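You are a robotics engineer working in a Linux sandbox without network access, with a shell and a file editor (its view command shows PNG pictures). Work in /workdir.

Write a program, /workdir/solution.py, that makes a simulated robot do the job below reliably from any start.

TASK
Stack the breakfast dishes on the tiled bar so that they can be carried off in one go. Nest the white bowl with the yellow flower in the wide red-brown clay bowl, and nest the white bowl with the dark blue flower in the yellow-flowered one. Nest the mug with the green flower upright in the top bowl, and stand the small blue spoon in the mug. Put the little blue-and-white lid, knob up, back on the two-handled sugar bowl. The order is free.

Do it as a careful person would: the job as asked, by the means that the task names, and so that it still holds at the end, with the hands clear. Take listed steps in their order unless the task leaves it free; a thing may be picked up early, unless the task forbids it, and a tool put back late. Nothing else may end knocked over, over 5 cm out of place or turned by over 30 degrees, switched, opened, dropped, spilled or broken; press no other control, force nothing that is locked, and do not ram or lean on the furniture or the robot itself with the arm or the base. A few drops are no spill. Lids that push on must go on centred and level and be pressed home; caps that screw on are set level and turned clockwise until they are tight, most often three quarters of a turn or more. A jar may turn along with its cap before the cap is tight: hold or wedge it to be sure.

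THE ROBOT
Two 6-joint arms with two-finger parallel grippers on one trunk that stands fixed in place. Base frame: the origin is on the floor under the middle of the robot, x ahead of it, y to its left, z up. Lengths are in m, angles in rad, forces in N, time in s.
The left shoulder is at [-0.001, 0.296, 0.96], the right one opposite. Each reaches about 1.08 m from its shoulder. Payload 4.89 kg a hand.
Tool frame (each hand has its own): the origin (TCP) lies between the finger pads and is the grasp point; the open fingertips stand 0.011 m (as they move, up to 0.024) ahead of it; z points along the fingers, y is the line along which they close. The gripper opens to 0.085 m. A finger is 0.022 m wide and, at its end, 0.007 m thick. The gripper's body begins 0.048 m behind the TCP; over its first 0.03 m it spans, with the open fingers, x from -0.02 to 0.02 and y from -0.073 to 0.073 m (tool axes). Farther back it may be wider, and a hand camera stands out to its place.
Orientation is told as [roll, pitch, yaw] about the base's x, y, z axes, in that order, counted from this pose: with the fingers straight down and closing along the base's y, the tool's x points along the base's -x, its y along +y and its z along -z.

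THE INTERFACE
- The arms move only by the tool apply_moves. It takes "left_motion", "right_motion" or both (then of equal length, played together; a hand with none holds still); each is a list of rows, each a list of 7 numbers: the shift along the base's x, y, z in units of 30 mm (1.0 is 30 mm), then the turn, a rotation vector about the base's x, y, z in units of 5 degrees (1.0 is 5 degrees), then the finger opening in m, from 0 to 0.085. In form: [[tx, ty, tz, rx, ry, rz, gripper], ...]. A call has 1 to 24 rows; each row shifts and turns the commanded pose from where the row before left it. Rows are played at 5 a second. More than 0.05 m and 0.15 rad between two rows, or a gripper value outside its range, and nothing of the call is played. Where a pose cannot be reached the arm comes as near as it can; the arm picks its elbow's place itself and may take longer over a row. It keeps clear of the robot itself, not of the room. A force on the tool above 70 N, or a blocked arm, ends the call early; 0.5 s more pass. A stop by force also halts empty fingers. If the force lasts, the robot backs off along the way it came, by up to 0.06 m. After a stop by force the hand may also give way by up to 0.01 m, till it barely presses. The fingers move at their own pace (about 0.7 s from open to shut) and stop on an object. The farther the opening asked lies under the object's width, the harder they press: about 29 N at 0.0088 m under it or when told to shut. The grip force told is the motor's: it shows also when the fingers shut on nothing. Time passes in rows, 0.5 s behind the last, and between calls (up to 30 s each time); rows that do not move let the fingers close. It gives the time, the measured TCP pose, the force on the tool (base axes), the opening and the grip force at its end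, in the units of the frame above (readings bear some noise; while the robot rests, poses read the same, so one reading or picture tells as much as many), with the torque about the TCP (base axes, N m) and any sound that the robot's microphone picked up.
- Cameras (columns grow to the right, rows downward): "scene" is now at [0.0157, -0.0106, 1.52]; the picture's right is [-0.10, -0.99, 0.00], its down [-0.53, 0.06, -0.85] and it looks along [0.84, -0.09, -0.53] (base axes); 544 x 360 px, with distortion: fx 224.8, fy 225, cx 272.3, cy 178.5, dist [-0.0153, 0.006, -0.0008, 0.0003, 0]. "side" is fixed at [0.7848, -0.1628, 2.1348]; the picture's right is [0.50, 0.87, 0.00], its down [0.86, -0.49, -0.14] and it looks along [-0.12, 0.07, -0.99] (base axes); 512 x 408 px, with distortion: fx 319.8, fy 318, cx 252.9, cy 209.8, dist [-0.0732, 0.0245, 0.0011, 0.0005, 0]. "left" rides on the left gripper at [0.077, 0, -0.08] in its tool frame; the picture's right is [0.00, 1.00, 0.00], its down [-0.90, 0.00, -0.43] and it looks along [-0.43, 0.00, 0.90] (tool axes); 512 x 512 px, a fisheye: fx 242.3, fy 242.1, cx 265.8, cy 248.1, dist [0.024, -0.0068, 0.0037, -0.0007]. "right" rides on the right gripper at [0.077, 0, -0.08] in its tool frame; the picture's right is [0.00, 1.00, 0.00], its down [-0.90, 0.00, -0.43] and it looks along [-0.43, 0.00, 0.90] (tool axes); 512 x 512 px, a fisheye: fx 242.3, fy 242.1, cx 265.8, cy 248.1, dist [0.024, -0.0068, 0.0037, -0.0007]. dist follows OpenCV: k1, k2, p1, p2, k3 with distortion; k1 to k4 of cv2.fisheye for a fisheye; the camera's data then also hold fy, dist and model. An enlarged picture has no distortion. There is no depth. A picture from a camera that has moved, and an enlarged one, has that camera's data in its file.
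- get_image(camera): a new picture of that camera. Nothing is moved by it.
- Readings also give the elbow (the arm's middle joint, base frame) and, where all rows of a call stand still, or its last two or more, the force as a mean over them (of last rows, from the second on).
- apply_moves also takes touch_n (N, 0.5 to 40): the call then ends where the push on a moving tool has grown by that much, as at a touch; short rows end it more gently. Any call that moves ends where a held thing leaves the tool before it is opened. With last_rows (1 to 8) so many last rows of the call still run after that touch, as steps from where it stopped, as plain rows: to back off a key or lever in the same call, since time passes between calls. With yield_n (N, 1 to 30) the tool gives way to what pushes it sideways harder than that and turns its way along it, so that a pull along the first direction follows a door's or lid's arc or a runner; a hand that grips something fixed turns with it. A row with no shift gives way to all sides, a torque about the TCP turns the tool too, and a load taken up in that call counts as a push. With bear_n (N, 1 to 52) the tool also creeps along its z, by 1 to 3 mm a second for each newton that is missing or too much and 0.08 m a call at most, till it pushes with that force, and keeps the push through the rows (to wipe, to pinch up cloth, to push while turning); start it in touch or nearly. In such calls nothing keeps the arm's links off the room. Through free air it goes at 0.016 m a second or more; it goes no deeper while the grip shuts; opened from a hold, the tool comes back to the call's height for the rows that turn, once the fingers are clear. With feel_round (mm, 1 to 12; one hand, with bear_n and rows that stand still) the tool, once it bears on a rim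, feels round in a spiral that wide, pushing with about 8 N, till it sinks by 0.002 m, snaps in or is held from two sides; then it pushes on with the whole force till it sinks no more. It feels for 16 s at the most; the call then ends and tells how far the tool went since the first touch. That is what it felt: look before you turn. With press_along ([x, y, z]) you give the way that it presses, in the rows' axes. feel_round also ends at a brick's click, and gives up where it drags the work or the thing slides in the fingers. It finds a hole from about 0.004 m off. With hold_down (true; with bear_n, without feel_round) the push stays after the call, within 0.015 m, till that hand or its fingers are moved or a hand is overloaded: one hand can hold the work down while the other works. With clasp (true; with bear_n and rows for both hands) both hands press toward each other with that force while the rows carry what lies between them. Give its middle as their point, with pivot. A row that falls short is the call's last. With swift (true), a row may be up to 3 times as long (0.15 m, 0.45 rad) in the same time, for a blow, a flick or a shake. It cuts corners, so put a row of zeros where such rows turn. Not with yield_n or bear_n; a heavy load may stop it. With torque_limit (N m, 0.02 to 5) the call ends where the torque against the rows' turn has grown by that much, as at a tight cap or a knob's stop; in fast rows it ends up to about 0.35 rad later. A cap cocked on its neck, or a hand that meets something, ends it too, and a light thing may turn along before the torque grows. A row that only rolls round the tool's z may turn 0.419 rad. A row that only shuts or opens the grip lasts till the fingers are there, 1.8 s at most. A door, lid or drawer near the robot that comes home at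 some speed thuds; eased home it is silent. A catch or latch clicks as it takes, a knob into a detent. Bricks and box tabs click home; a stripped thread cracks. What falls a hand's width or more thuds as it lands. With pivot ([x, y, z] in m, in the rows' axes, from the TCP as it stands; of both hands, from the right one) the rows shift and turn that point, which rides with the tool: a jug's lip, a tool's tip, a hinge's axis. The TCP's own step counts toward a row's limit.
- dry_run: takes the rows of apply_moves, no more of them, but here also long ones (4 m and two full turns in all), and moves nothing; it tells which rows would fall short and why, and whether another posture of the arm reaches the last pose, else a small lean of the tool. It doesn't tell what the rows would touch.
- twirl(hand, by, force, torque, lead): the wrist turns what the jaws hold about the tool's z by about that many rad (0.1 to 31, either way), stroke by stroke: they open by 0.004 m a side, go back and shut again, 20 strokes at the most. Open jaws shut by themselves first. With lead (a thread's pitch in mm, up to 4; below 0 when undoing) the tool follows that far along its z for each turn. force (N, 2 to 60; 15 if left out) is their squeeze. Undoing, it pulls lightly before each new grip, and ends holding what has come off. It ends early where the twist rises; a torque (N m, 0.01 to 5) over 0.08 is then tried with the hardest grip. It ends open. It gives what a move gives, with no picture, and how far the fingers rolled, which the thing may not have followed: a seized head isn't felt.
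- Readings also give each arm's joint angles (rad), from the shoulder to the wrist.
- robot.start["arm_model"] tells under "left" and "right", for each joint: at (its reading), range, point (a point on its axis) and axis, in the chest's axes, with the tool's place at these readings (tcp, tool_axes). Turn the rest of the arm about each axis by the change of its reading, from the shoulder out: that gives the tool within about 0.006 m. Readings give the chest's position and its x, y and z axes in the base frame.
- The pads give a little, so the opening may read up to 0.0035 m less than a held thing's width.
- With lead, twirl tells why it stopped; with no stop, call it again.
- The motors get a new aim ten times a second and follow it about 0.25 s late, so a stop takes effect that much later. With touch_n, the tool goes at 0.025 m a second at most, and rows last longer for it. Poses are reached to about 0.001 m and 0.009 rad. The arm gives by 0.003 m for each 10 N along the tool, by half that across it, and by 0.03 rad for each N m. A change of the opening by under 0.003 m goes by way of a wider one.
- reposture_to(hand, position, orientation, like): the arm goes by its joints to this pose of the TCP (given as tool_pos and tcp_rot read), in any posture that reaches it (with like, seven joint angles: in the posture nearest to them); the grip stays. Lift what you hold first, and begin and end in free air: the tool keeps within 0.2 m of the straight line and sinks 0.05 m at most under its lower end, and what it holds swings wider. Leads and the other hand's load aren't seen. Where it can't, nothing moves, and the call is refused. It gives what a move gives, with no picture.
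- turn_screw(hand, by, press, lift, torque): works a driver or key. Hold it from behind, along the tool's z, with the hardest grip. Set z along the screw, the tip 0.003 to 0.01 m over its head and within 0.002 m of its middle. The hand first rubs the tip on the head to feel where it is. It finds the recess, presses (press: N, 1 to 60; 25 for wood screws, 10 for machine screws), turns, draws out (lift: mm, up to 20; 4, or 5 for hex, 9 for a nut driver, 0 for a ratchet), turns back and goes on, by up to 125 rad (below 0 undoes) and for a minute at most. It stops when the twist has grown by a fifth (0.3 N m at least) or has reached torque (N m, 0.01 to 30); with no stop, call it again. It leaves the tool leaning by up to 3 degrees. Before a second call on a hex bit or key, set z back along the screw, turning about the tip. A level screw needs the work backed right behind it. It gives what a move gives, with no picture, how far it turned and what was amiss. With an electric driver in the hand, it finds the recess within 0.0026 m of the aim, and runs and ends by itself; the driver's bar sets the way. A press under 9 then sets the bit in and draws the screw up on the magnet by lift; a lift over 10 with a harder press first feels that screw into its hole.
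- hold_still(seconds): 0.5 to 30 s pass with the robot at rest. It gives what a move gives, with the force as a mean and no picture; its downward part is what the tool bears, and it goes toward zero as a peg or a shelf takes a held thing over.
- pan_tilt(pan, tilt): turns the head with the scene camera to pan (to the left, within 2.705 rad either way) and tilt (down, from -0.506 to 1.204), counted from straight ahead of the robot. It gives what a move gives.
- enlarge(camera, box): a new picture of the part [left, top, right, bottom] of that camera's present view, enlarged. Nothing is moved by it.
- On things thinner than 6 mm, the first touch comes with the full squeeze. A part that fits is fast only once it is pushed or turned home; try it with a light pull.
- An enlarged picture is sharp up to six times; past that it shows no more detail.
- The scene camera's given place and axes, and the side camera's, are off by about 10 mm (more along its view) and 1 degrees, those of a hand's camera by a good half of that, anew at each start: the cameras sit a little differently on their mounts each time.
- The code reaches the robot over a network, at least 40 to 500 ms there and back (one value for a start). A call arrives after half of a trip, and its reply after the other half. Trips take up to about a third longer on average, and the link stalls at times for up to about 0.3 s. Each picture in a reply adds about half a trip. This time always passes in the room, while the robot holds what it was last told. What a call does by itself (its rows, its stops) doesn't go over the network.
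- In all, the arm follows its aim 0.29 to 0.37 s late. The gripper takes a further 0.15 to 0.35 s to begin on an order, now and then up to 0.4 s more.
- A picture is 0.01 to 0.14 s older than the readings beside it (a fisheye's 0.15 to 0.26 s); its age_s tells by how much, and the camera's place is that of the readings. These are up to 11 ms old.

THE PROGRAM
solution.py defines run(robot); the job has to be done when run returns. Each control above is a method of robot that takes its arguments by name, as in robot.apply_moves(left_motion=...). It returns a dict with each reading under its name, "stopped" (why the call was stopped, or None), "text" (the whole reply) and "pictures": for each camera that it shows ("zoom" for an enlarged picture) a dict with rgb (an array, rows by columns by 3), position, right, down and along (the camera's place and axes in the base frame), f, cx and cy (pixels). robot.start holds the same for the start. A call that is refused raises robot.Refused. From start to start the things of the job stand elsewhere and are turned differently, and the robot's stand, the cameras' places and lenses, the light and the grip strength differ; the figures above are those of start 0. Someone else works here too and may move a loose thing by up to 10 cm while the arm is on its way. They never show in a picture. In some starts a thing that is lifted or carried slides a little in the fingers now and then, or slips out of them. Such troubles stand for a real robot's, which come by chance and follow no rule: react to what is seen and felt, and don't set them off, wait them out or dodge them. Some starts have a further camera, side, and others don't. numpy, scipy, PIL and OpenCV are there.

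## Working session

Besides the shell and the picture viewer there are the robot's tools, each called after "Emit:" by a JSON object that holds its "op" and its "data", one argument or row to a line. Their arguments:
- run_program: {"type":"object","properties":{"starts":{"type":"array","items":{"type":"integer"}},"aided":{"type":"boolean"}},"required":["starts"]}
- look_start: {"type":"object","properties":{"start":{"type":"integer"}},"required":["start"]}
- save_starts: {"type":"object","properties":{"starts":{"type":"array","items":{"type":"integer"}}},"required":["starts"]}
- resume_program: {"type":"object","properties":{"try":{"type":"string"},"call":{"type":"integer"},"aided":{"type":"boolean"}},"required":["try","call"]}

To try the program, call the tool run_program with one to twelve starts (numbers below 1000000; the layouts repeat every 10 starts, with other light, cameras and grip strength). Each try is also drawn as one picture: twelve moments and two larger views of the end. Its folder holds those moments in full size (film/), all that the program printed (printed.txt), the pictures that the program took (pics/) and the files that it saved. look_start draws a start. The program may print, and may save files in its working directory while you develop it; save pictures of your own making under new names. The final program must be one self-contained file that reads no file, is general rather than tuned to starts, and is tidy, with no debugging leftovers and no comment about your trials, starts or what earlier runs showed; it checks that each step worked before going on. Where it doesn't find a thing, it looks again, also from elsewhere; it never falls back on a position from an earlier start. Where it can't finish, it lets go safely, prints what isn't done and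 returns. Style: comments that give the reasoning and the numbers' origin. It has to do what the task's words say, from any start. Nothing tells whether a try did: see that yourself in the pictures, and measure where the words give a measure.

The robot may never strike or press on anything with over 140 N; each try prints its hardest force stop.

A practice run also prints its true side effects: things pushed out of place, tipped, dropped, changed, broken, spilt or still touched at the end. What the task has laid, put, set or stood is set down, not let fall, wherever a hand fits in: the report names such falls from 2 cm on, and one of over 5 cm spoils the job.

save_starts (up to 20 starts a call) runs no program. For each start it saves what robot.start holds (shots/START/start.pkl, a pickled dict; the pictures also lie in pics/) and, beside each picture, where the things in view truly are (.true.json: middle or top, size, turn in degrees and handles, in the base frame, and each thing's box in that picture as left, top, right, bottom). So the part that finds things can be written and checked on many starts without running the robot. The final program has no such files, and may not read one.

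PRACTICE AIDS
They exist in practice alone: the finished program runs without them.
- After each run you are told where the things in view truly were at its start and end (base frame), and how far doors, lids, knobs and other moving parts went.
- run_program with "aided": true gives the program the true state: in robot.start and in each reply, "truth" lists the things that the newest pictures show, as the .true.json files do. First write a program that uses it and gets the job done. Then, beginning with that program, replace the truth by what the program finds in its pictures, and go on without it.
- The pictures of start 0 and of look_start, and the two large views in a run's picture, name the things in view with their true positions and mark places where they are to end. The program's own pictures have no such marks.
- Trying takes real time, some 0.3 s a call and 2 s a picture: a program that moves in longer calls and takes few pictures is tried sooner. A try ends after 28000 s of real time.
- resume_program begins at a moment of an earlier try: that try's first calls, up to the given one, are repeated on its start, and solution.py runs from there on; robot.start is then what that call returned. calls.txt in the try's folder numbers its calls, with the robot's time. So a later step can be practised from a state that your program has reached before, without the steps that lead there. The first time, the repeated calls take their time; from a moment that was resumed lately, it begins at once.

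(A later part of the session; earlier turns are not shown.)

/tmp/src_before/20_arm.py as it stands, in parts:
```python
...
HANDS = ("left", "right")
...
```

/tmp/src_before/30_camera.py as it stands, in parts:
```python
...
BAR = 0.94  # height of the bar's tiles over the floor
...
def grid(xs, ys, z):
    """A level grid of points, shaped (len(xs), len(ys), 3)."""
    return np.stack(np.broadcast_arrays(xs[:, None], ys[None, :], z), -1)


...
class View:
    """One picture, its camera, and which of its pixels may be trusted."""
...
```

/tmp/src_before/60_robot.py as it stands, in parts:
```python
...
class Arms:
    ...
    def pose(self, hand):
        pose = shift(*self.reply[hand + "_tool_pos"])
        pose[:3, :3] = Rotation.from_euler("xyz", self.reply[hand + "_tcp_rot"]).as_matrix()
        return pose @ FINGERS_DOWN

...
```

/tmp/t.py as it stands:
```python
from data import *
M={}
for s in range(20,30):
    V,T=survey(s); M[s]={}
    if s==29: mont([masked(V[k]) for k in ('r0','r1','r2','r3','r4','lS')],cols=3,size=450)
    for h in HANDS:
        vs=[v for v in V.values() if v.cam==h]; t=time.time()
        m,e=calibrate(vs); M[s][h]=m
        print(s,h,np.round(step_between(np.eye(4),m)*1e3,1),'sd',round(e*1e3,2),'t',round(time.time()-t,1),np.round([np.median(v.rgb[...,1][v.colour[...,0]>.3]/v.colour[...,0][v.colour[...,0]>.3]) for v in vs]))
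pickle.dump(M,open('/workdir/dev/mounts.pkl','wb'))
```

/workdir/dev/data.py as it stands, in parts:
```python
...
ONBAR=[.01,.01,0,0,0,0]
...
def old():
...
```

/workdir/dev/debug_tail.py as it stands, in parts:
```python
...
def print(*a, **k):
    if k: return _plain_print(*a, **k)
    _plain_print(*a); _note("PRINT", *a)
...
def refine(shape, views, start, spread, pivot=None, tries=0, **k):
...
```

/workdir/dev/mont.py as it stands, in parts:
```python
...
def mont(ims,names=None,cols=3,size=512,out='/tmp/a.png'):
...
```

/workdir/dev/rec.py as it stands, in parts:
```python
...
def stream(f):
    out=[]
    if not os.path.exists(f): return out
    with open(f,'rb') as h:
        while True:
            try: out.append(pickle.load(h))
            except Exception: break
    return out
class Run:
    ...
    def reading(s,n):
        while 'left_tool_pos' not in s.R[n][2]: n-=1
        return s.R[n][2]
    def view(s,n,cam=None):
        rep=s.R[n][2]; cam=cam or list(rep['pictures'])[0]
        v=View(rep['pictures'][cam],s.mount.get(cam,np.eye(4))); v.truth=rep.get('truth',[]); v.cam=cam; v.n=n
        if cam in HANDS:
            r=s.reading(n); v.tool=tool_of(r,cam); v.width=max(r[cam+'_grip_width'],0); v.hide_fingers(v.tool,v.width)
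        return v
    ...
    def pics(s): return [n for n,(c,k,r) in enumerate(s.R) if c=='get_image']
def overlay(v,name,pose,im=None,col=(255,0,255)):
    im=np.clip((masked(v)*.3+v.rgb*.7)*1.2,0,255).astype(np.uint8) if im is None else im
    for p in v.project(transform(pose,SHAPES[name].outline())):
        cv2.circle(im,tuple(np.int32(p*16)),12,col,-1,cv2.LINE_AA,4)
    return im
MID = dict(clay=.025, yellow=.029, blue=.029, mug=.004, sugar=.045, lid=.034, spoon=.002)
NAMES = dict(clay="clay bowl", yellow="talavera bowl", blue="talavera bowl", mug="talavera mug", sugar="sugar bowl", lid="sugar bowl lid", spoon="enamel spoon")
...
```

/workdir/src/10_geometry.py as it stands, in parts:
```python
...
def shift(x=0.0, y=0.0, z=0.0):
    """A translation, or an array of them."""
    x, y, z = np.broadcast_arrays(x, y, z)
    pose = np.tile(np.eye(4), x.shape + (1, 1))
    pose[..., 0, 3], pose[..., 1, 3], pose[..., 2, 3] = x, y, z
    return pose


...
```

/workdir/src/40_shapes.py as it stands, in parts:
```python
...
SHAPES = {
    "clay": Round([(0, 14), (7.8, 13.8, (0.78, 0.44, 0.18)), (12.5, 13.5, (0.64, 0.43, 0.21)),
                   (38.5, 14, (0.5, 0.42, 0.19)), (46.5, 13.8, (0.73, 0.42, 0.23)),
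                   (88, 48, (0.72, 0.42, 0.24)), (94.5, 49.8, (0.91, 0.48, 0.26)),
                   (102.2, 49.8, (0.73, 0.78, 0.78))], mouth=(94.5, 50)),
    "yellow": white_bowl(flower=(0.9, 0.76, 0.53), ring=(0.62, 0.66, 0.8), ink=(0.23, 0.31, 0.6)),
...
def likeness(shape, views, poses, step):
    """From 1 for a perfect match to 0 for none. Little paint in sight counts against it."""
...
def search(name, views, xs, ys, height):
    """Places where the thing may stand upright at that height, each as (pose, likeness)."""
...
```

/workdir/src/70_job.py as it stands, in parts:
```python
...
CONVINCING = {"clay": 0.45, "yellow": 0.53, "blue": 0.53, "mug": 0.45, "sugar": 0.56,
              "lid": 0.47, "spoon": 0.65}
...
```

```bash
cd /workdir && cat dev/debug_tail.py dev/rec.py dev/t.py dev/mont.py dev/data.py
```

```text
# ---- development recorder (not part of the program) ----
import pickle as _pickle, time as _time, traceback as _traceback, sys as _sys
np.set_printoptions(suppress=True)
_LOG = open("trace.txt", "w", buffering=1)
_STATE = {"truth": [], "time": 0, "n": 0, "pic": -1}
_RECORD = open("record.pkl", "wb")
def _note(*a):
    print(f"[{_STATE['n']:3d} {_STATE['time']:5.1f}]", *a, file=_LOG)
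_plain_print = print
def print(*a, **k):
    if k: return _plain_print(*a, **k)
    _plain_print(*a); _note("PRINT", *a)
class _Robot:
    def __init__(s, r):
        s._r = r; s.start = r.start; s.Refused = r.Refused; _pickle.dump(("start", {}, r.start), _RECORD)
    def __getattr__(s, n):
        def call(**k):
            rep = getattr(s._r, n)(**k); _STATE["n"] += 1
            _STATE["time"] = rep.get("time", _STATE["time"])
            _pickle.dump((n, k, rep), _RECORD); _RECORD.flush()
            if rep.get("pictures"): _STATE["truth"] = rep.get("truth", []); _STATE["pic"] = _STATE["n"]
            if n == "apply_moves":
                h = "left" if "left_motion" in k else "right"
                _note(h, len(k[h + "_motion"]), "rows", k.get("touch_n", ""), rep[h + "_tool_pos"], "F", rep.get(h + "_mean force", rep[h + "_force"]), "T", rep[h + "_ft_torque"], "w", rep[h + "_grip_width"], rep[h + "_finger_force"], (rep["stopped"] or "")[:90], rep.get("sound") or rep.get("sounds") or "")
            return rep
        return call
_NAMES = dict(clay="clay bowl", yellow="talavera bowl", blue="talavera bowl", mug="talavera mug", sugar="sugar bowl", lid="sugar bowl lid", spoon="enamel spoon")
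_MID = dict(clay=.025, yellow=.029, blue=.029, mug=.004, sugar=.045, lid=.034, spoon=.002)
def _vs_truth(name, pose):
    p = (pose @ shift(z=_MID[name]))[:3, 3]; key = "top" if name == "mug" else "centre"
    T = [t for t in _STATE["truth"] if t["name"] == _NAMES[name] and key in t]
    out = f"at {np.round(pose[:3, 3], 4)} tilt {np.degrees(tilt_of(pose)):.1f}"
    if T:
        t = min(T, key=lambda t: np.linalg.norm(p - t[key])); out += f" ERR {np.round((p - t[key]) * 1e3, 1)} truetilt {t.get('tilt', [u.get('tilt') for u in _STATE['truth'] if u['name'] == t['name']][0])}"
    return out
_refine = refine
_FITS = open("fits.pkl", "wb")
def refine(shape, views, start, spread, pivot=None, tries=0, **k):
    k.update(pivot=pivot, tries=tries)
    pose, like = _refine(shape, views, start, spread, **k)
    name = [n for n, v in SHAPES.items() if v is getattr(shape, "shape", shape)][0]
    caller = _sys._getframe(1).f_code.co_name
    if caller != "search" or like > .4:
        _note("  fit", caller, name, f"{like:.2f}", _vs_truth(name, pose))
    if caller != "search":
        _pickle.dump(dict(pic=_STATE["pic"], caller=caller, name=name, start=start, spread=spread, k=k, pose=pose, like=like, cam=views[-1].pose, clear=np.packbits(views[-1].clear)), _FITS); _FITS.flush()
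    return pose, like
_calibrate = calibrate
def calibrate(views):
    m = _calibrate(views); _note("mount", np.round(step_between(np.eye(4), m) * 1e3, 1), len(views)); return m
_find_ornaments = find_ornaments
def find_ornaments(views):
    a, b = _find_ornaments(views); _note("ornaments", len(a), np.round(np.min(a, 0)[:2], 2) if a else "", np.round(b[:1], 3)); return a, b
_standing = standing_spoon
def standing_spoon(views, mug):
    p, l = _standing(views, mug); _note("  standing", f"{l:.2f}", _vs_truth("spoon", p)); return p, l
_lower = Job.lower
def _lower2(self, name, spin):
    ok = _lower(self, name, spin); seat = self.placings(name, self.grip, spin)[1]
    _note("LOWER", name, ok, "high", round((self.arm.pose[2, 3] - seat[2, 3]) * 1e3, 1), "spin", round(np.degrees(spin)), "droop", round(np.degrees(np.linalg.norm(step_between(np.linalg.inv(self.grip), _STATE["hold"])[3:])), 1))
    if ok and name == "lid" and _PRESS:
        p = self.arm.pose; self.arm.slide(raised(p, -0.012), 0.001, touch=20); _note("PRESS", round((self.arm.pose[2, 3] - p[2, 3]) * 1e3, 1)); self.arm.slide(p, 0.002)
    return ok
_PRESS = False
Job.lower = _lower2
_choose = Job.choose_hold
def _choose2(self, name):
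    h, hold = _choose(self, name); t = self.at[name] @ hold; _STATE["hold"] = hold
    _note("HOLD", name, h, "lean", round(np.degrees(np.arccos(-t[2, 2]))), "joints", np.round(joints_for(h, t), 1)); return h, hold
Job.choose_hold = _choose2
_seated = Job.seated
def _seated2(self, name):
    ok = _seated(self, name); off = np.linalg.inv(self.at[HANDLING[name].target] @ HANDLING[name].seat) @ self.at[name]
    if distance(self.at[name], self.at[HANDLING[name].target]) < .05: _note("SEATED", name, ok, np.round(off[:3, 3] * 1e3, 1), round(np.degrees(tilt_of(self.at[name])), 1))
    return ok
Job.seated = _seated2
_run = run
def run(robot):
    t = _time.process_time()
    try:
        _run(_Robot(robot))
    finally:
        import resource; _note("cpu", round(_time.process_time() - t), "MB", resource.getrusage(0).ru_maxrss // 1024)
import sys; sys.path.insert(0,'/workdir/dev')
from data import *
np.set_printoptions(precision=4,suppress=True,linewidth=200)
def stream(f):
    out=[]
    if not os.path.exists(f): return out
    with open(f,'rb') as h:
        while True:
            try: out.append(pickle.load(h))
            except Exception: break
    return out
class Run:
    def __init__(s,name):
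        s.dir=glob.glob(f'/workdir/runs/{name}*')[0] if '_' in name else sorted(glob.glob(f'/workdir/runs/*_start{name}'))[-1]
        s.R=stream(s.dir+'/record.pkl'); s.F=stream(s.dir+'/fits.pkl')
        m=[np.array(l.split('[')[2].split(']')[0].split(),float)/1e3 for l in open(s.dir+'/trace.txt') if '] mount' in l]
        s.mount=dict(zip(HANDS,[nudge(x) for x in m]))
    def reading(s,n):
        while 'left_tool_pos' not in s.R[n][2]: n-=1
        return s.R[n][2]
    def view(s,n,cam=None):
        rep=s.R[n][2]; cam=cam or list(rep['pictures'])[0]
        v=View(rep['pictures'][cam],s.mount.get(cam,np.eye(4))); v.truth=rep.get('truth',[]); v.cam=cam; v.n=n
        if cam in HANDS:
            r=s.reading(n); v.tool=tool_of(r,cam); v.width=max(r[cam+'_grip_width'],0); v.hide_fingers(v.tool,v.width)
        return v
    def fitview(s,f):
        v=s.view(f['pic']); v.clear=np.unpackbits(f['clear']).reshape(v.clear.shape); v.blurred=None; return v
    def pics(s): return [n for n,(c,k,r) in enumerate(s.R) if c=='get_image']
def overlay(v,name,pose,im=None,col=(255,0,255)):
    im=np.clip((masked(v)*.3+v.rgb*.7)*1.2,0,255).astype(np.uint8) if im is None else im
    for p in v.project(transform(pose,SHAPES[name].outline())):
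        cv2.circle(im,tuple(np.int32(p*16)),12,col,-1,cv2.LINE_AA,4)
    return im
MID = dict(clay=.025, yellow=.029, blue=.029, mug=.004, sugar=.045, lid=.034, spoon=.002)
NAMES = dict(clay="clay bowl", yellow="talavera bowl", blue="talavera bowl", mug="talavera mug", sugar="sugar bowl", lid="sugar bowl lid", spoon="enamel spoon")
def true_pose(name,near,truth):
    """upright true pose nearest to 'near', and its tilt"""
    p=(near@shift(z=MID[name]))[:3,3]; key='top' if name=='mug' else 'centre'
    T=[t for t in truth if t['name']==NAMES[name] and key in t]
    if not T: return None,None
    t=min(T,key=lambda t:np.linalg.norm(p-t[key]))
    t2=min([t for t in truth if t['name']==NAMES[name] and 'tilt' in t] or [dict(tilt=0,centre=p)],key=lambda t:np.linalg.norm(p-t['centre']))
    return shift(*t[key])@shift(z=-MID[name])@turn('z',np.radians(t['yaw'])),t2['tilt']
def err(name,pose,truth):
    p=(pose@shift(z=MID[name]))[:3,3]; T,tilt=true_pose(name,pose,truth)
    return f"{np.round((p-(T@shift(z=MID[name]))[:3,3])*1e3,1)} tilt {np.degrees(tilt_of(pose)):.1f}/{tilt}"
from data import *
np.set_printoptions(precision=2,suppress=True,linewidth=200)
class R: pass
def make(s):
    V,T=survey(s,MOUNTS[s]); L=pickle.load(open(f'/workdir/runs/006_start{s}/log.pkl','rb'))
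    r=R(); r.start=L[0][1]; job=Job(r)
    return job,V,T
def plan(job,name):
    try: h,hold=job.choose_hold(name)
    except Setback: return name+' NONE'
    tool=job.at[name]@hold; grip=np.linalg.inv(hold); cost=job.placing_costs(h,name,grip,tool); hv,g=job.placings(name,grip,AZIMUTHS[np.argmin(cost)])
    r1=job.room(h).route(PARKED[h],backed_off(tool),HANDLING[name].opening)
    job.at.pop(name)
    r2=job.room(h).route(raised(tool,.04),hv,.01,transform(grip,SHAPES[name].bounds()),name!='spoon')
    job.at[name]=g@grip
    r3=job.room(h).route(backed_off(g),PARKED[h],.02)
    az=lambda t:int(np.degrees(np.arctan2(t[1,2],t[0,2])))
    return f"{name} {h[0]} lean{np.degrees(np.arccos(-tool[2,2])):.0f} az{az(tool)}>{az(g)} c{cost.min():.1f} {'' if all(x is not None for x in (r1,r2,r3)) else 'NOWAY'+str([int(x is not None) for x in (r1,r2,r3)])}"
if __name__=='__main__':
  for s in map(int,sys.argv[1:]):
    job,V,T=make(s)
    job.ornaments=[(0.7, 0.0, 1.0, BAR, BAR + 0.14)]
    for h in HANDS:
        ps=[job.arms[h].pose]+SURVEY[h]+[PARKED[h]]
        ok=[job.room(h).route(a,b,.085) is not None for a,b in zip(ps,ps[1:])]
        if not all(ok): print('survey',h,ok)
    job.ornaments,job.leaves=find_ornaments([v for k,v in V.items() if k!='s1']); job.at=dict(T)
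    job.handle[0]=1
    print(s,*[plan(job,n) for n in HANDLING],[[int(job.room(h).route(PARKED[h],p,.085) is not None) for p in HUNT[h]] for h in HANDS],sep='|')
import cv2,numpy as np
def mont(ims,names=None,cols=3,size=512,out='/tmp/a.png'):
    o=[]
    for i,im in enumerate(ims):
        s=size/max(im.shape[:2]); im=cv2.resize(im,None,fx=s,fy=s,interpolation=cv2.INTER_AREA if s<1 else cv2.INTER_CUBIC)
        if im.ndim==2: im=np.dstack([im]*3)
        c=np.zeros((size,size,3),np.uint8); c[:min(size,im.shape[0]),:min(size,im.shape[1])]=im[:size,:size,::-1]
        if names: cv2.putText(c,str(names[i]),(5,18),0,.55,(0,255,255),1,cv2.LINE_AA)
        o.append(c)
    while len(o)%cols: o.append(np.zeros_like(o[0]))
    cv2.imwrite(out,np.vstack([np.hstack(o[i:i+cols]) for i in range(0,len(o),cols)]))
import sys,glob,pickle,time,os; sys.path.insert(0,'/workdir/dev')
from mont import mont
for f in sorted(glob.glob('/workdir/src/*.py')): exec(compile(open(f).read(),f,'exec'))
def tool_of(rep,h):
    T=shift(*rep[h+'_tool_pos']); T[:3,:3]=Rotation.from_euler('xyz',rep[h+'_tcp_rot']).as_matrix(); return T@FINGERS_DOWN
def truth_of(L):
    T={}
    for n,r,_ in L:
        for t in r.get('truth',[]):
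            nm=t['name']
            if 'top' in t and 'mug' in nm: T['mug']=shift(*t['top'][:2],BAR)@turn('z',np.radians(t.get('yaw',0)))
            if 'centre' not in t: continue
            k={'clay bowl':'clay','enamel spoon':'spoon','sugar bowl':'sugar','sugar bowl lid':'lid'}.get(nm)
            if nm=='talavera bowl': k='yellow' if t['centre'][0]<.72 else 'blue'
            if k: T[k]=shift(*t['centre'][:2],BAR)@turn('z',np.radians(t['yaw']))
    return T
def survey(s,mounts=None):
    L=pickle.load(open(f'/workdir/runs/006_start{s}/log.pkl','rb')); V={}
    for n,r,rep in L:
        for c,p in r['pictures'].items():
            if c=='side' or (n=='start' and c=='scene'): continue
            v=View(p,mounts[c] if mounts and c in mounts else np.eye(4)); v.cam=c
            if c in HANDS: v.hide_fingers(tool_of(rep,c),rep[c+'_grip_width'])
            V[c[0]+'S' if n=='start' else n]=v
    return V,truth_of(L)
def masked(v): return (v.rgb*(.5+.5*v.clear[...,None])+np.array([0,60,60])*(1-v.clear[...,None])).astype(np.uint8)
MOUNTS=pickle.load(open('/workdir/dev/mounts.pkl','rb'))
ONBAR=[.01,.01,0,0,0,0]
def crop(v,name,pose,size=225):
    c=v.project(pose[None,:3,3]+[0,0,.03])[0]; k=int(max(30,v.focal[0]*.11/np.linalg.norm(pose[:3,3]-v.pose[:3,3])))
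    s=size/(2*k); A=np.array([[s,0,size/2-s*c[0]],[0,s,size/2-s*c[1]]])
    im=cv2.warpAffine((masked(v)*.3+v.rgb*.7).astype(np.uint8),A,(size,size),flags=cv2.INTER_CUBIC); im=np.clip(im*1.3,0,255).astype(np.uint8)
    for p in v.project(transform(pose,SHAPES[name].outline()[np.arange(len(SHAPES[name].outline()))%(len(SHAPES[name].corners))==RIM[name]] if name!='spoon' else SHAPES[name].outline())):
        cv2.circle(im,tuple(np.int32((A@[*p,1])*16)),16,(255,0,255),-1,cv2.LINE_AA,4)
    return im
RIM=dict(clay=-2,yellow=-1,blue=-1,mug=3,sugar=2,lid=-1); RIM={k:v%len(SHAPES[k].corners) for k,v in RIM.items()}
def old():
    m=pickle.load(open('/workdir/dev/m0.pkl','rb')); V={}
    for run in('003','004','005'):
        h='right'
        for n,r,rep in pickle.load(open(f'/workdir/runs/{run}_start0/log.pkl','rb')):
            c=list(r['pictures'])[0]
            if run=='003':
                if n=='cl0': h='left'
                if n=='scene': continue
            elif c not in m: continue
            else: h=c
            v=View(r['pictures'][c],nudge(m[h])); v.cam=h; v.tool=tool_of(rep,h); v.truth=r.get('truth'); v.zoom=c=='zoom'
            v.hide_fingers(v.tool,rep[h+'_grip_width']); V[run+n]=v
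    return V
T0={k:shift(x,y,BAR)@turn('z',np.radians(a)) for k,(x,y,a) in dict(yellow=(.583,-.306,0),clay=(.598,-.053,0),blue=(.972,-.276,0),mug=(.487,.209,-172),spoon=(.664,.338,-129),lid=(.94,-.026,0),sugar=(.922,.153,0)).items()}
```

```bash
cd /workdir && ls runs; ls runs/010_start44 runs/010_start44/pics | head -40; grep -n "lid" runs/010_start44/trace.txt | head -80
```

```text
002_start0
003_start0
004_start0
005_start0
006_start20
006_start21
006_start22
006_start23
006_start24
006_start25
006_start26
006_start27
006_start28
006_start29
007_start20
007_start21
008_start30
008_start31
008_start32
008_start33
008_start34
008_start35
008_start36
008_start37
008_start38
008_start39
009_start33
009_start34
009_start35
010_start42
010_start43
010_start44
010_start45
010_start46
010_start47
runs/010_start44:
calls.txt
film
film.png
fits.pkl
pics
printed.txt
record.pkl
solution.py
trace.txt

runs/010_start44/pics:
000_left.json
000_left.png
000_right.json
000_right.png
000_scene.json
000_scene.png
000_side.json
000_side.png
004_left.json
004_left.png
006_left.json
006_left.png
009_left.json
009_left.png
012_left.json
012_left.png
014_left.json
014_left.png
017_left.json
017_left.png
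020_left.json
020_left.png
024_right.json
024_right.png
027_right.json
027_right.png
029_right.json
029_right.png
23:[ 28  80.7]   fit search lid 0.58 at [ 0.804  -0.0051  0.94  ] tilt 0.0 ERR [ 0.  -0.1  0. ] truetilt 0
88:[ 78 211.3] HOLD lid left lean 35 joints [0.4 0.6 1.3 2.6 1.6 0. ]
91:[ 81 223.8]   fit sight lid 0.67 at [ 0.8052 -0.0048  0.94  ] tilt 0.0 ERR [1.2 0.2 0. ] truetilt 0
95:[ 85 231.2]   fit sight lid 0.69 at [ 0.8049 -0.0045  0.94  ] tilt 0.0 ERR [0.9 0.5 0. ] truetilt 0
99:[ 89 237.9]   fit look lid 0.92 at [ 0.806  -0.0036  0.9794] tilt 0.2 ERR [0.9 0.4 0.4] truetilt 0
101:[ 91 242.9]   fit look lid 0.86 at [0.8965 0.1574 1.0536] tilt 0.4 ERR [ 0.7  0.2 -0.4] truetilt 0
106:[ 95 249.1]   fit look lid 0.86 at [0.8985 0.1595 1.0384] tilt 0.2 ERR [1.3 0.6 0.4] truetilt 0
110:[ 97 254.3] LOWER lid True high 0.1 spin 20 droop 0.4
121:[105 278.7] PRINT Looking round for the lid.
124:[109 283.7]   fit search lid 0.62 at [ 0.8042 -0.0043  0.94  ] tilt 0.0 ERR [1.2 0.7 0. ] truetilt 0
125:[109 283.7] HOLD lid left lean 35 joints [ 0.2  0.7  1.1  2.   1.  -1.1]
127:[111 290.3]   fit sight lid 0.60 at [ 0.804  -0.0048  0.94  ] tilt 0.0 ERR [1.  0.2 0. ] truetilt 0
131:[115 297.7]   fit sight lid 0.61 at [ 0.8043 -0.0049  0.94  ] tilt 0.0 ERR [1.3 0.1 0. ] truetilt 0
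135:[119 304.8]   fit look lid 0.88 at [ 0.8048 -0.0053  0.9797] tilt 0.2 ERR [ 0.9 -0.3 -0.3] truetilt 0
137:[121 309.6]   fit look lid 0.83 at [0.8995 0.1597 1.0582] tilt 0.3 ERR [ 0.5 -0.1  0.2] truetilt 0
142:[125 315.5]   fit look lid 0.83 at [0.8989 0.1596 1.0366] tilt 0.1 ERR [ 0.9 -0.5  0.6] truetilt 1
146:[127 320.9] LOWER lid True high 0.4 spin 10 droop 0.5
157:[135 345.1] PRINT Looking round for the lid.
162:[143 358.8] PRINT Setback: the lid is not near its last place.
169:[155 386.3]   fit search lid 0.53 at [ 0.8026 -0.0048  0.94  ] tilt 0.0 ERR [0.6 0.2 0. ] truetilt 0
170:[155 386.3] HOLD lid left lean 35 joints [0.5 0.8 0.8 1.9 2.1 1.2]
172:[157 396.6]   fit sight lid 0.69 at [ 0.803  -0.0046  0.94  ] tilt 0.0 ERR [1.  0.4 0. ] truetilt 0
176:[161 404.0]   fit sight lid 0.69 at [ 0.803  -0.0045  0.94  ] tilt 0.0 ERR [1.  0.5 0. ] truetilt 0
180:[165 410.7]   fit look lid 0.93 at [ 0.8032 -0.0052  0.9811] tilt 0.1 ERR [0.1 0.7 0.1] truetilt 0
182:[167 415.8]   fit look lid 0.91 at [0.8983 0.1582 1.0522] tilt 0.5 ERR [0.  1.1 0.2] truetilt 0
186:[170 420.4]   fit look lid 0.91 at [0.8971 0.1615 1.0397] tilt 0.1 ERR [ 0.2  1.4 -0.3] truetilt 0
190:[172 425.6] LOWER lid True high 0.3 spin 0 droop 0.4
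201:[180 449.8] PRINT Looking round for the lid.
204:[184 454.5]   fit search lid 0.63 at [ 0.804  -0.0045  0.94  ] tilt 0.0 ERR [1.  0.5 0. ] truetilt 0
710:[540 1581.0] PRINT NOT done: lid to sugar bowl.
```

```bash
cd /workdir && sed -n 146,170p runs/010_start44/trace.txt | cut -c1-200; cd dev && cat > t.tmp.py <<'E'
from rec import *
r=Run('010_start44')
ns=[n for n in r.pics() if 135<=n<=143]; print(ns)
V=[r.view(n) for n in ns]
P=shift(.8026,-.0048,BAR)
mont([overlay(v,'lid',P) for v in V],ns,cols=2)
for v in V: print(v.n, np.round(v.pose[:3,3],3), likeness(SHAPES['lid'],[v],P[None],.002), likeness(SHAPES['lid'],[v],P[None],.006), refine(SHAPES['lid'],[v],P,ONBAR)[1])
for k in range(2,len(V)+1):
    f=search('lid',V[:k],(.8026-.13,.8026+.13),(-.0048-.13,-.0048+.13),BAR); print(k,[(p[:2,3],round(l,2)) for p,l in f])
E
OMP_NUM_THREADS=1 python t.tmp.py
```

```text
[127 320.9] LOWER lid True high 0.4 spin 10 droop 0.5
[128 324.8] left 15 rows 20 [0.8934, 0.1649, 1.1024] F [-1.68, 0.78, 18.67] T [-0.17, 0.13, 0.03] w 0.0358 27.2  
[128 324.8] PRINT Setback: the left hand fell short of its path.
[129 329.6] left 17 rows  [0.804, 0.0017, 1.0473] F [0.44, -0.03, -1.3] T [0.03, -0.02, 0.0] w 0.0358 28.0  
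[129 329.6] PRINT Setback: the left hand fell short of its path.
[130 331.6] left 3 rows  [0.8025, 0.0023, 1.0573] F [-0.15, 0.06, -1.03] T [0.03, -0.02, -0.02] w 0.0358 27.2  
[131 335.9] left 17 rows 2 [0.8017, 0.0022, 1.0273] F [0.02, -0.27, -1.2] T [0.07, 0.03, 0.0] w 0.0358 28.0  
[132 338.1] left 17 rows 2 [0.801, 0.0011, 1.0188] F [-0.2, 0.4, -0.9] T [-0.02, -0.01, 0.03] w 0.0358 27.5 stopped in row 7 (left hand): the force on the tool changed by as much as was asked; the c 
[133 340.6] left 5 rows  [0.8009, 0.0011, 1.0188] F [-0.01, 0.28, -0.24] T [-0.01, -0.01, 0.03] w 0.0566 0.1  
[134 343.0] left 8 rows  [0.7979, 0.0148, 1.0393] F [0.13, -0.01, -0.09] T [-0.01, 0.02, -0.02] w 0.0566 0.1  
[135 345.1] left 6 rows  [0.7946, 0.0401, 1.0783] F [-0.33, -0.1, -0.15] T [0.03, 0.01, -0.02] w 0.0566 0.0  
[135 345.1] PRINT Looking round for the lid.
[136 347.3] left 5 rows  [0.7953, 0.0394, 1.1567] F [0.14, 0.12, 0.55] T [0.02, -0.02, 0.0] w 0.0566 0.2  
[138 349.9] left 5 rows  [0.7946, 0.1332, 1.1585] F [-0.49, 0.57, 0.07] T [0.0, 0.01, 0.0] w 0.0566 0.1  
[140 354.0] left 6 rows  [0.7021, 0.0398, 1.1605] F [-0.14, -0.58, -0.07] T [0.04, -0.02, -0.01] w 0.0566 0.0  
[142 358.8] left 6 rows  [0.7964, -0.051, 1.1551] F [0.53, -0.06, 0.46] T [0.0, -0.01, -0.02] w 0.0566 0.1  
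[143 358.8] PRINT Setback: the lid is not near its last place.
[144 367.2] left 22 rows  [0.4519, 0.6001, 1.189] F [-0.54, 1.09, 0.08] T [-0.02, -0.01, 0.0] w 0.0566 0.0  
[146 370.7] left 10 rows  [0.7178, 0.5999, 1.1937] F [1.07, 0.39, 0.0] T [0.02, -0.04, 0.0] w 0.0566 0.1  
[148 374.7] left 12 rows  [0.4499, 0.3464, 1.1873] F [-0.56, -0.54, 0.0] T [0.01, -0.01, 0.02] w 0.0566 0.0  
[150 378.5] left 10 rows  [0.7188, 0.3517, 1.19] F [0.98, -0.4, 0.02] T [0.01, -0.02, -0.01] w 0.0566 0.0  
[152 382.6] left 12 rows  [0.4516, 0.1005, 1.1905] F [-1.0, -0.4, -0.38] T [-0.02, 0.01, 0.0] w 0.0566 0.0  
[154 386.3] left 10 rows  [0.7187, 0.0992, 1.1905] F [0.64, -0.23, 0.54] T [-0.01, 0.04, 0.0] w 0.0566 0.0  
[155 386.3]   fit search lid 0.53 at [ 0.8026 -0.0048  0.94  ] tilt 0.0 ERR [0.6 0.2 0. ] truetilt 0
[155 386.3] HOLD lid left lean 35 joints [0.5 0.8 0.8 1.9 2.1 1.2]
[137, 139, 141, 143]
137 [0.777 0.143 1.172] [0.5632] [0.4084] 0.5726390697568747
139 [0.777 0.237 1.173] [0.5727] [0.3233] 0.5811966016092294
141 [0.684 0.143 1.175] [0.5791] [0.4118] 0.5801440139160876
143 [0.778 0.053 1.17 ] [0.5263] [0.4178] 0.5678550306047606
2 [(array([0.8909, 0.0477]), np.float64(0.09)), (array([ 0.8543, -0.0275]), np.float64(0.05)), (array([ 0.8737, -0.0183]), np.float64(0.07)), (array([0.8566, 0.0628]), np.float64(0.06))]
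3 [(array([ 0.8633, -0.0322]), np.float64(0.06)), (array([ 0.8747, -0.0172]), np.float64(0.06)), (array([0.8799, 0.0541]), np.float64(0.05)), (array([0.8482, 0.0694]), np.float64(0.05))]
4 [(array([0.8484, 0.0692]), np.float64(0.05)), (array([0.8791, 0.056 ]), np.float64(0.03)), (array([ 0.8636, -0.0323]), np.float64(0.05)), (array([0.8448, 0.0789]), np.float64(0.05))]
```

```bash
cd /workdir/dev && cat > t.tmp.py <<'E'
from rec import *
r=Run('010_start44')
ns=[n for n in r.pics() if 135<=n<=143]; print(ns)
V=[r.view(n) for n in ns]
P=shift(.8026,-.0048,BAR)
xs=np.arange(.8026-.13,.8026+.13,.006); ys=np.arange(-.0048-.13,-.0048+.13,.006)
pl=grid(xs,ys,BAR).reshape(-1,3)
for k in (1,2,4):
    sc=likeness(SHAPES['lid'],V[:k],shift(*pl.T),.006); o=np.argsort(-sc)[:6]; print(k,np.c_[pl[o,:2],sc[o]])
f=search('lid',V,(xs[0],xs[-1]),(ys[0],ys[-1]),BAR); print([(p[:2,3],round(l,2)) for p,l in f])
E
OMP_NUM_THREADS=1 python t.tmp.py
```

```text
[137, 139, 141, 143]
1 [[ 0.8646 -0.0268  0.4926]
 [ 0.8586 -0.0268  0.489 ]
 [ 0.8706 -0.0268  0.4821]
 [ 0.8586  0.0752  0.474 ]
 [ 0.8526  0.0752  0.4696]
 [ 0.8706 -0.0208  0.4686]]
2 [[ 0.8886  0.0512  0.4497]
 [ 0.8826  0.0512  0.4469]
 [ 0.8586 -0.0268  0.4295]
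 [ 0.8646 -0.0148  0.4291]
 [ 0.8706 -0.0148  0.4268]
 [ 0.8706 -0.0088  0.4227]]
4 [[0.8526 0.0632 0.4097]
 [0.8526 0.0692 0.408 ]
 [0.8466 0.0692 0.4039]
 [0.8586 0.0632 0.4028]
 [0.8586 0.0572 0.3975]
 [0.8766 0.0512 0.3923]]
[(array([0.8484, 0.0692]), np.float64(0.05)), (array([0.8791, 0.056 ]), np.float64(0.03)), (array([ 0.8636, -0.0323]), np.float64(0.05)), (array([0.8448, 0.0789]), np.float64(0.05))]
```

View /tmp/a.png

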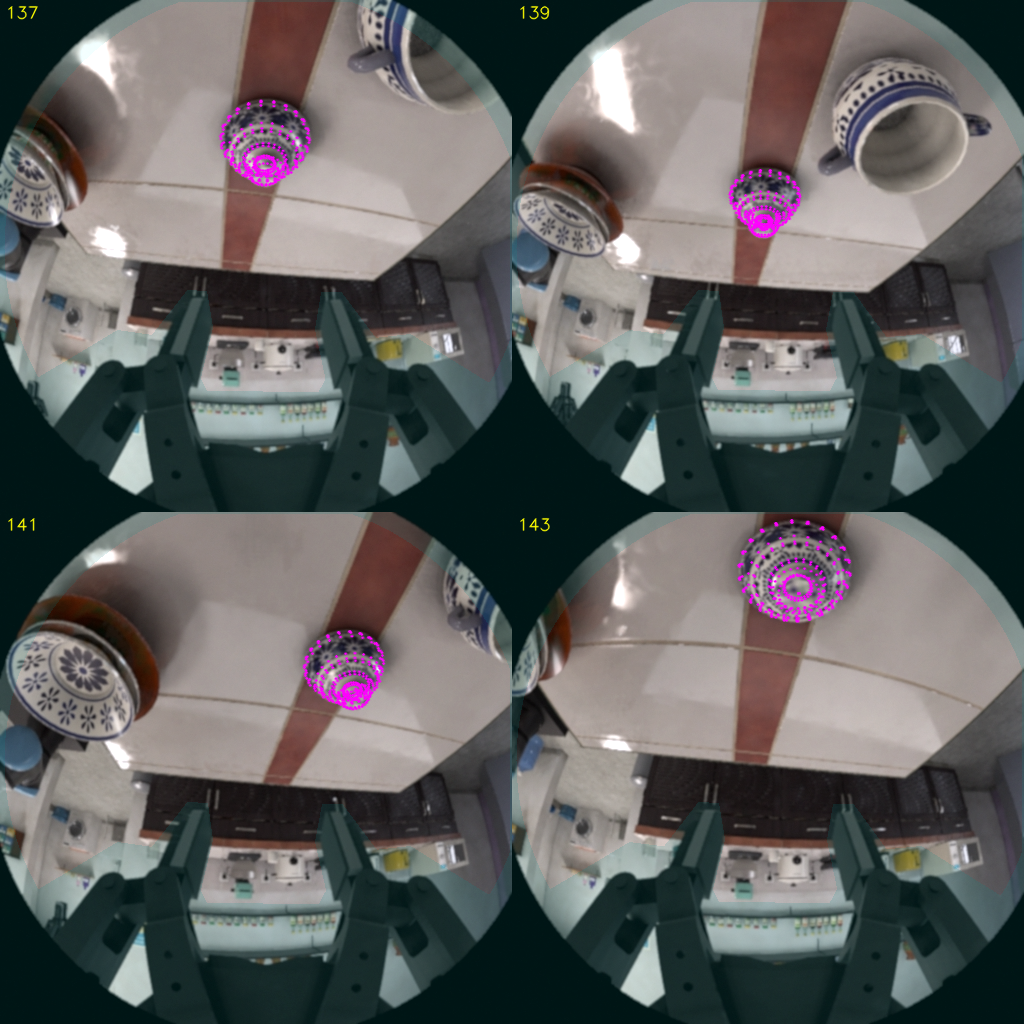

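```bash
cd /workdir/dev && cat > mkset.py <<'E'
# test set: consecutive picture pairs with things standing on the bar
from rec import *
out=[]
rng=np.random.default_rng(0)
for d in sorted(glob.glob('/workdir/runs/008_*')+glob.glob('/workdir/runs/010_*')):
    r=Run(os.path.basename(d)); ns=[n for n in r.pics() if n>32 and list(r.R[n][2]['pictures'])[0] in HANDS]
    ns=[n for n in ns if (lambda q,c: q[c+'_finger_force']<5 and q[c+'_tool_pos'][2]>1.08)(r.reading(n),list(r.R[n][2]['pictures'])[0])]
    prs=[(a,b) for a,b in zip(ns,ns[1:]) if b-a<=3]
    if not prs: continue
    for i in rng.permutation(len(prs))[:8]:
        V=[r.view(n) for n in prs[i]]
        for v in V: v.colour=v.colour.astype(np.float16)
        out.append((os.path.basename(d),V))
print(len(out))
pickle.dump([(n,[v.__dict__ for v in V]) for n,V in out],open('/tmp/pairs.pkl','wb'))
E
OMP_NUM_THREADS=1 python mkset.py; cat > t.tmp.py <<'E'
from rec import *
def load():
    for n,D in pickle.load(open('/tmp/pairs.pkl','rb')):
        V=[]
        for d in D:
            v=View.__new__(View); v.__dict__=d; v.colour=v.colour.astype(np.float32); V.append(v)
        yield n,V
import collections
res=collections.defaultdict(list); rng=np.random.default_rng(0)
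for n,V in load():
    for t in V[0].truth:
        for name in [k for k in NAMES if NAMES[k]==t['name'] and k not in('spoon','yellow')]:
            key='top' if name=='mug' else 'centre'
            if key not in t or abs(t[key][2]-BAR-MID[name])>.003: continue
            if name=='blue' and t[key][0]<.72: continue
            P=shift(*t[key][:2],BAR); sh=SHAPES[name]
            if max(np.linalg.norm(v.pose[:3,3]-P[:3,3]) for v in V)>.42 or likeness(sh,V,P[None],.002)[0]<.9*CONVINCING[name]: continue
            c=P[:2,3]+rng.uniform(-.03,.03,2)
            pl=grid(np.arange(c[0]-.13,c[0]+.13,.006),np.arange(c[1]-.13,c[1]+.13,.006),BAR).reshape(-1,3)
            near=np.linalg.norm(pl[:,:2]-P[:2,3],axis=1)
            for st in (.006,.004,.003):
                sc=likeness(sh,V,shift(*pl.T),st); res[name,st].append(sc[near<.007].max()-sc[near>.02].max())
for k,v in sorted(res.items()): print(k,len(v),np.round(np.percentile(v,[0,10,50]),2),np.mean(np.array(v)>0).round(2))
E
time OMP_NUM_THREADS=1 python t.tmp.py
```

```text
57
('lid', 0.003) 18 [0.04 0.11 0.27] 1.0
('lid', 0.004) 18 [-0.04 -0.01  0.12] 0.78
('lid', 0.006) 18 [-0.16 -0.14 -0.01] 0.5
('mug', 0.003) 10 [-0.28 -0.01  0.19] 0.9
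('mug', 0.004) 10 [-0.18 -0.    0.16] 0.9
('mug', 0.006) 10 [0.01 0.01 0.14] 1.0
('sugar', 0.003) 11 [0.05 0.24 0.32] 1.0
('sugar', 0.004) 11 [0.12 0.2  0.3 ] 1.0
('sugar', 0.006) 11 [-0.01  0.03  0.18] 0.91
real	3m44.299s
user	3m42.696s
sys	0m11.428s
```

```bash
cd /workdir/runs && for d in 008_* 009_* 010_*; do grep -n -B3 "left the tool" $d/trace.txt | grep -E "rows|HOLD" | cut -c1-150 | sed "s/^/$d /"; done | head -60; grep -h "left the tool" 010_start4[357]/calls.txt | head -3
```

```text
008_start33 144-[116 304.8] left 3 rows  [0.6389, 0.4267, 0.9643] F [-0.06, 0.65, 0.82] T [0.0, 0.0, 0.0] w 0.0107 42.2  
008_start33 145-[117 307.3] left 8 rows  [0.6384, 0.4271, 1.0042] F [0.01, -0.14, 0.14] T [-0.02, -0.02, -0.01] w 0.0 33.7  
008_start33 147:[119 309.6] left 15 rows  [0.6385, 0.4273, 1.0038] F [0.0, 0.8, 0.1] T [-0.02, 0.02, 0.03] w 0.0 34.3 stopped in row 1 (left hand): the held thing
008_start34 148-[115 304.4] left 13 rows 2 [0.5118, 0.5552, 0.966] F [0.5, -0.2, 0.1] T [-0.03, -0.02, -0.01] w 0.0259 0.2 stopped in row 7 (left hand): the force
008_start34 149-[116 306.4] left 3 rows  [0.5119, 0.5552, 0.9664] F [0.41, 0.17, 0.88] T [-0.02, -0.01, -0.02] w 0.0099 39.0  
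008_start34 150:[117 309.0] left 8 rows  [0.5116, 0.5558, 1.0062] F [-0.49, -0.54, -0.12] T [0.0, -0.02, 0.03] w 0.0002 31.3 stopped in row 8 (left hand): the hel
008_start36 156-[125 342.3] left 22 rows 2 [0.592, -0.028, 1.1275] F [0.06, 0.0, 0.1] T [-0.01, -0.01, 0.02] w 0.0101 28.6  
008_start36 159:[130 347.2] left 11 rows  [0.5919, -0.0278, 1.1684] F [0.5, -0.1, -0.1] T [0.03, 0.03, 0.03] w 0.0001 23.5 stopped in row 6 (left hand): the held 
009_start33 94-[111 182.9] left 13 rows 2 [0.6441, 0.4245, 0.9663] F [-0.9, -0.4, 1.0] T [0.0, 0.0, 0.02] w 0.0262 0.1 stopped in row 7 (left hand): the force on 
009_start33 95-[112 184.4] left 3 rows  [0.644, 0.4245, 0.9663] F [-0.47, 0.19, 2.27] T [-0.04, -0.01, -0.01] w 0.0262 0.0  
009_start33 96-[113 186.9] left 3 rows  [0.6444, 0.4243, 0.9667] F [-0.25, 0.15, 3.11] T [0.01, 0.02, -0.02] w 0.0098 25.3  
009_start33 97:[114 189.6] left 8 rows  [0.6439, 0.4248, 1.0045] F [-0.02, -0.18, 0.62] T [-0.01, 0.0, 0.03] w 0.0061 0.1 stopped in row 8 (left hand): the held t
010_start43 333-[267 693.2] left 3 rows  [0.6388, 0.4303, 0.9644] F [-0.11, 0.16, 0.18] T [0.0, -0.01, 0.0] w 0.0109 21.0  
010_start43 334-[268 695.8] left 8 rows  [0.6392, 0.4298, 1.0036] F [0.23, -0.33, 0.0] T [0.0, 0.0, -0.02] w 0.0109 21.0  
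010_start43 336:[270 699.8] left 16 rows  [0.6663, 0.2659, 1.2058] F [-0.3, -0.1, 0.1] T [0.01, -0.05, -0.03] w 0.0001 15.1 stopped in row 13 (left hand): the hel
010_start45 122-[105 293.3] right 3 rows  [0.8423, -0.1619, 1.0162] F [0.14, -0.02, 0.22] T [0.01, 0.04, 0.02] w 0.036 37.6  
010_start45 123-[106 295.8] right 8 rows  [0.8432, -0.162, 1.0562] F [-0.14, -0.11, -1.19] T [-0.05, -0.02, 0.03] w 0.036 37.4  
010_start45 125:[108 299.2] right 16 rows  [0.8661, -0.0869, 1.1586] F [-1.6, -0.9, 0.7] T [0.04, 0.02, 0.01] w 0.0001 29.5 stopped in row 8 (right hand): the hel
010_start45 200-[189 487.1] left 3 rows  [0.4459, 0.2912, 1.0324] F [0.53, 0.64, 1.08] T [0.26, -0.29, 0.02] w 0.0047 35.6  
010_start45 201-[190 489.5] left 8 rows  [0.4465, 0.291, 1.0716] F [-0.16, 0.07, -2.58] T [-0.09, 0.06, 0.0] w 0.0047 36.0  
010_start45 203:[192 494.0] left 21 rows  [0.4752, 0.1793, 1.1739] F [0.6, 1.2, -1.4] T [-0.04, -0.02, 0.04] w 0.0001 30.5 stopped in row 8 (left hand): the held 
010_start47 155-[144 348.5] left 3 rows  [0.8861, -0.0522, 1.0152] F [0.08, 0.25, -0.19] T [0.0, 0.01, 0.04] w 0.061 0.1  
010_start47 156-[145 350.5] left 3 rows  [0.8861, -0.0524, 1.0153] F [0.05, 0.02, -0.02] T [0.02, 0.01, 0.0] w 0.0354 26.3  
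010_start47 157:[146 352.7] left 8 rows  [0.8866, -0.0513, 1.0549] F [0.13, -0.35, -0.14] T [-0.01, 0.0, 0.01] w 0.0 19.1 stopped in row 8 (left hand): the held t
```

```bash
cd /workdir/dev && cat > t.tmp.py <<'E'
from rec import *
for d in sorted(glob.glob('/workdir/runs/00[789]_*')+glob.glob('/workdir/runs/010_*')):
    if not os.path.exists(d+'/record.pkl'): continue
    R=stream(d+'/record.pkl'); last={}; held=False; out=[]; rd=None; lastheld=-1
    for n,(c,k,r) in enumerate(R):
        if 'left_tool_pos' in r:
            rd=r
            if max(r['left_finger_force'],r['right_finger_force'])>8: lastheld=n
        cur={}
        for t in r.get('truth',[]):
            if 'centre' in t and t['name'] in NAMES.values(): cur.setdefault(t['name'],[]).append(t)
        for nm,ts in cur.items():
            for t in ts:
                p=np.array(t['centre']); old=last.setdefault(nm,[])
                j=[i for i,o in enumerate(old) if np.linalg.norm(o[0]-p)<.12]
                if j:
                    j=min(j,key=lambda i:np.linalg.norm(old[i][0]-p)); o=old[j]; dd=np.linalg.norm(o[0]-p)
                    if dd>.02 and abs(o[0][2]-p[2])<.003: out.append(f"{nm} {o[0][:2].round(2)}->{p[:2].round(2)} yaw {o[2]}->{t['yaw']} calls {o[1]}-{n} lastheld {lastheld}")
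                    old[j]=(p,n,t['yaw'])
                else: old.append((p,n,t['yaw']))
    print(os.path.basename(d),out[:3])
E
OMP_NUM_THREADS=1 python t.tmp.py
```

```text
007_start20 []
007_start21 []
008_start30 []
008_start31 []
008_start32 ['talavera mug [0.46 0.53]->[0.53 0.49] yaw 123.0->124.0 calls 93-94 lastheld 87']
008_start33 []
008_start34 ['talavera bowl [ 0.53 -0.27]->[ 0.58 -0.23] yaw -125.0->-125.0 calls 27-28 lastheld -1']
008_start35 []
008_start36 []
008_start37 []
008_start38 []
008_start39 []
009_start33 []
009_start34 []
009_start35 []
010_start42 ['enamel spoon [0.44 0.05]->[0.45 0.14] yaw 70.0->70.0 calls 180-181 lastheld 181', 'enamel spoon [0.44 0.14]->[0.42 0.08] yaw 70.0->20.0 calls 206-231 lastheld 231', 'enamel spoon [0.42 0.08]->[0.42 0.17] yaw 20.0->20.0 calls 232-233 lastheld 233']
010_start43 ['sugar bowl [0.97 0.19]->[0.97 0.16] yaw 167.0->164.0 calls 175-176 lastheld 176', 'enamel spoon [ 0.69 -0.16]->[ 0.69 -0.07] yaw 120.0->120.0 calls 222-223 lastheld 223', 'enamel spoon [ 0.69 -0.16]->[ 0.69 -0.07] yaw 119.0->119.0 calls 228-229 lastheld 229']
010_start44 ['talavera bowl [ 0.53 -0.27]->[ 0.53 -0.22] yaw -125.0->-126.0 calls 29-30 lastheld -1', 'enamel spoon [ 0.54 -0.05]->[0.54 0.04] yaw 140.0->140.0 calls 222-223 lastheld 223', 'enamel spoon [ 0.55 -0.01]->[0.55 0.08] yaw -170.0->-170.0 calls 275-276 lastheld 276']
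010_start45 ['sugar bowl [0.94 0.12]->[0.92 0.08] yaw -51.0->-49.0 calls 87-88 lastheld 88']
010_start46 ['enamel spoon [0.59 0.02]->[0.59 0.11] yaw -120.0->-120.0 calls 197-198 lastheld 198', 'enamel spoon [0.59 0.02]->[0.59 0.11] yaw -120.0->-120.0 calls 203-204 lastheld 204', 'enamel spoon [ 0.61 -0.02]->[0.61 0.08] yaw -171.0->-171.0 calls 249-250 lastheld 250']
010_start47 ['enamel spoon [ 0.47 -0.12]->[ 0.47 -0.04] yaw 40.0->40.0 calls 223-224 lastheld 224', 'enamel spoon [ 0.48 -0.13]->[ 0.48 -0.04] yaw 50.0->50.0 calls 229-230 lastheld 230']
```

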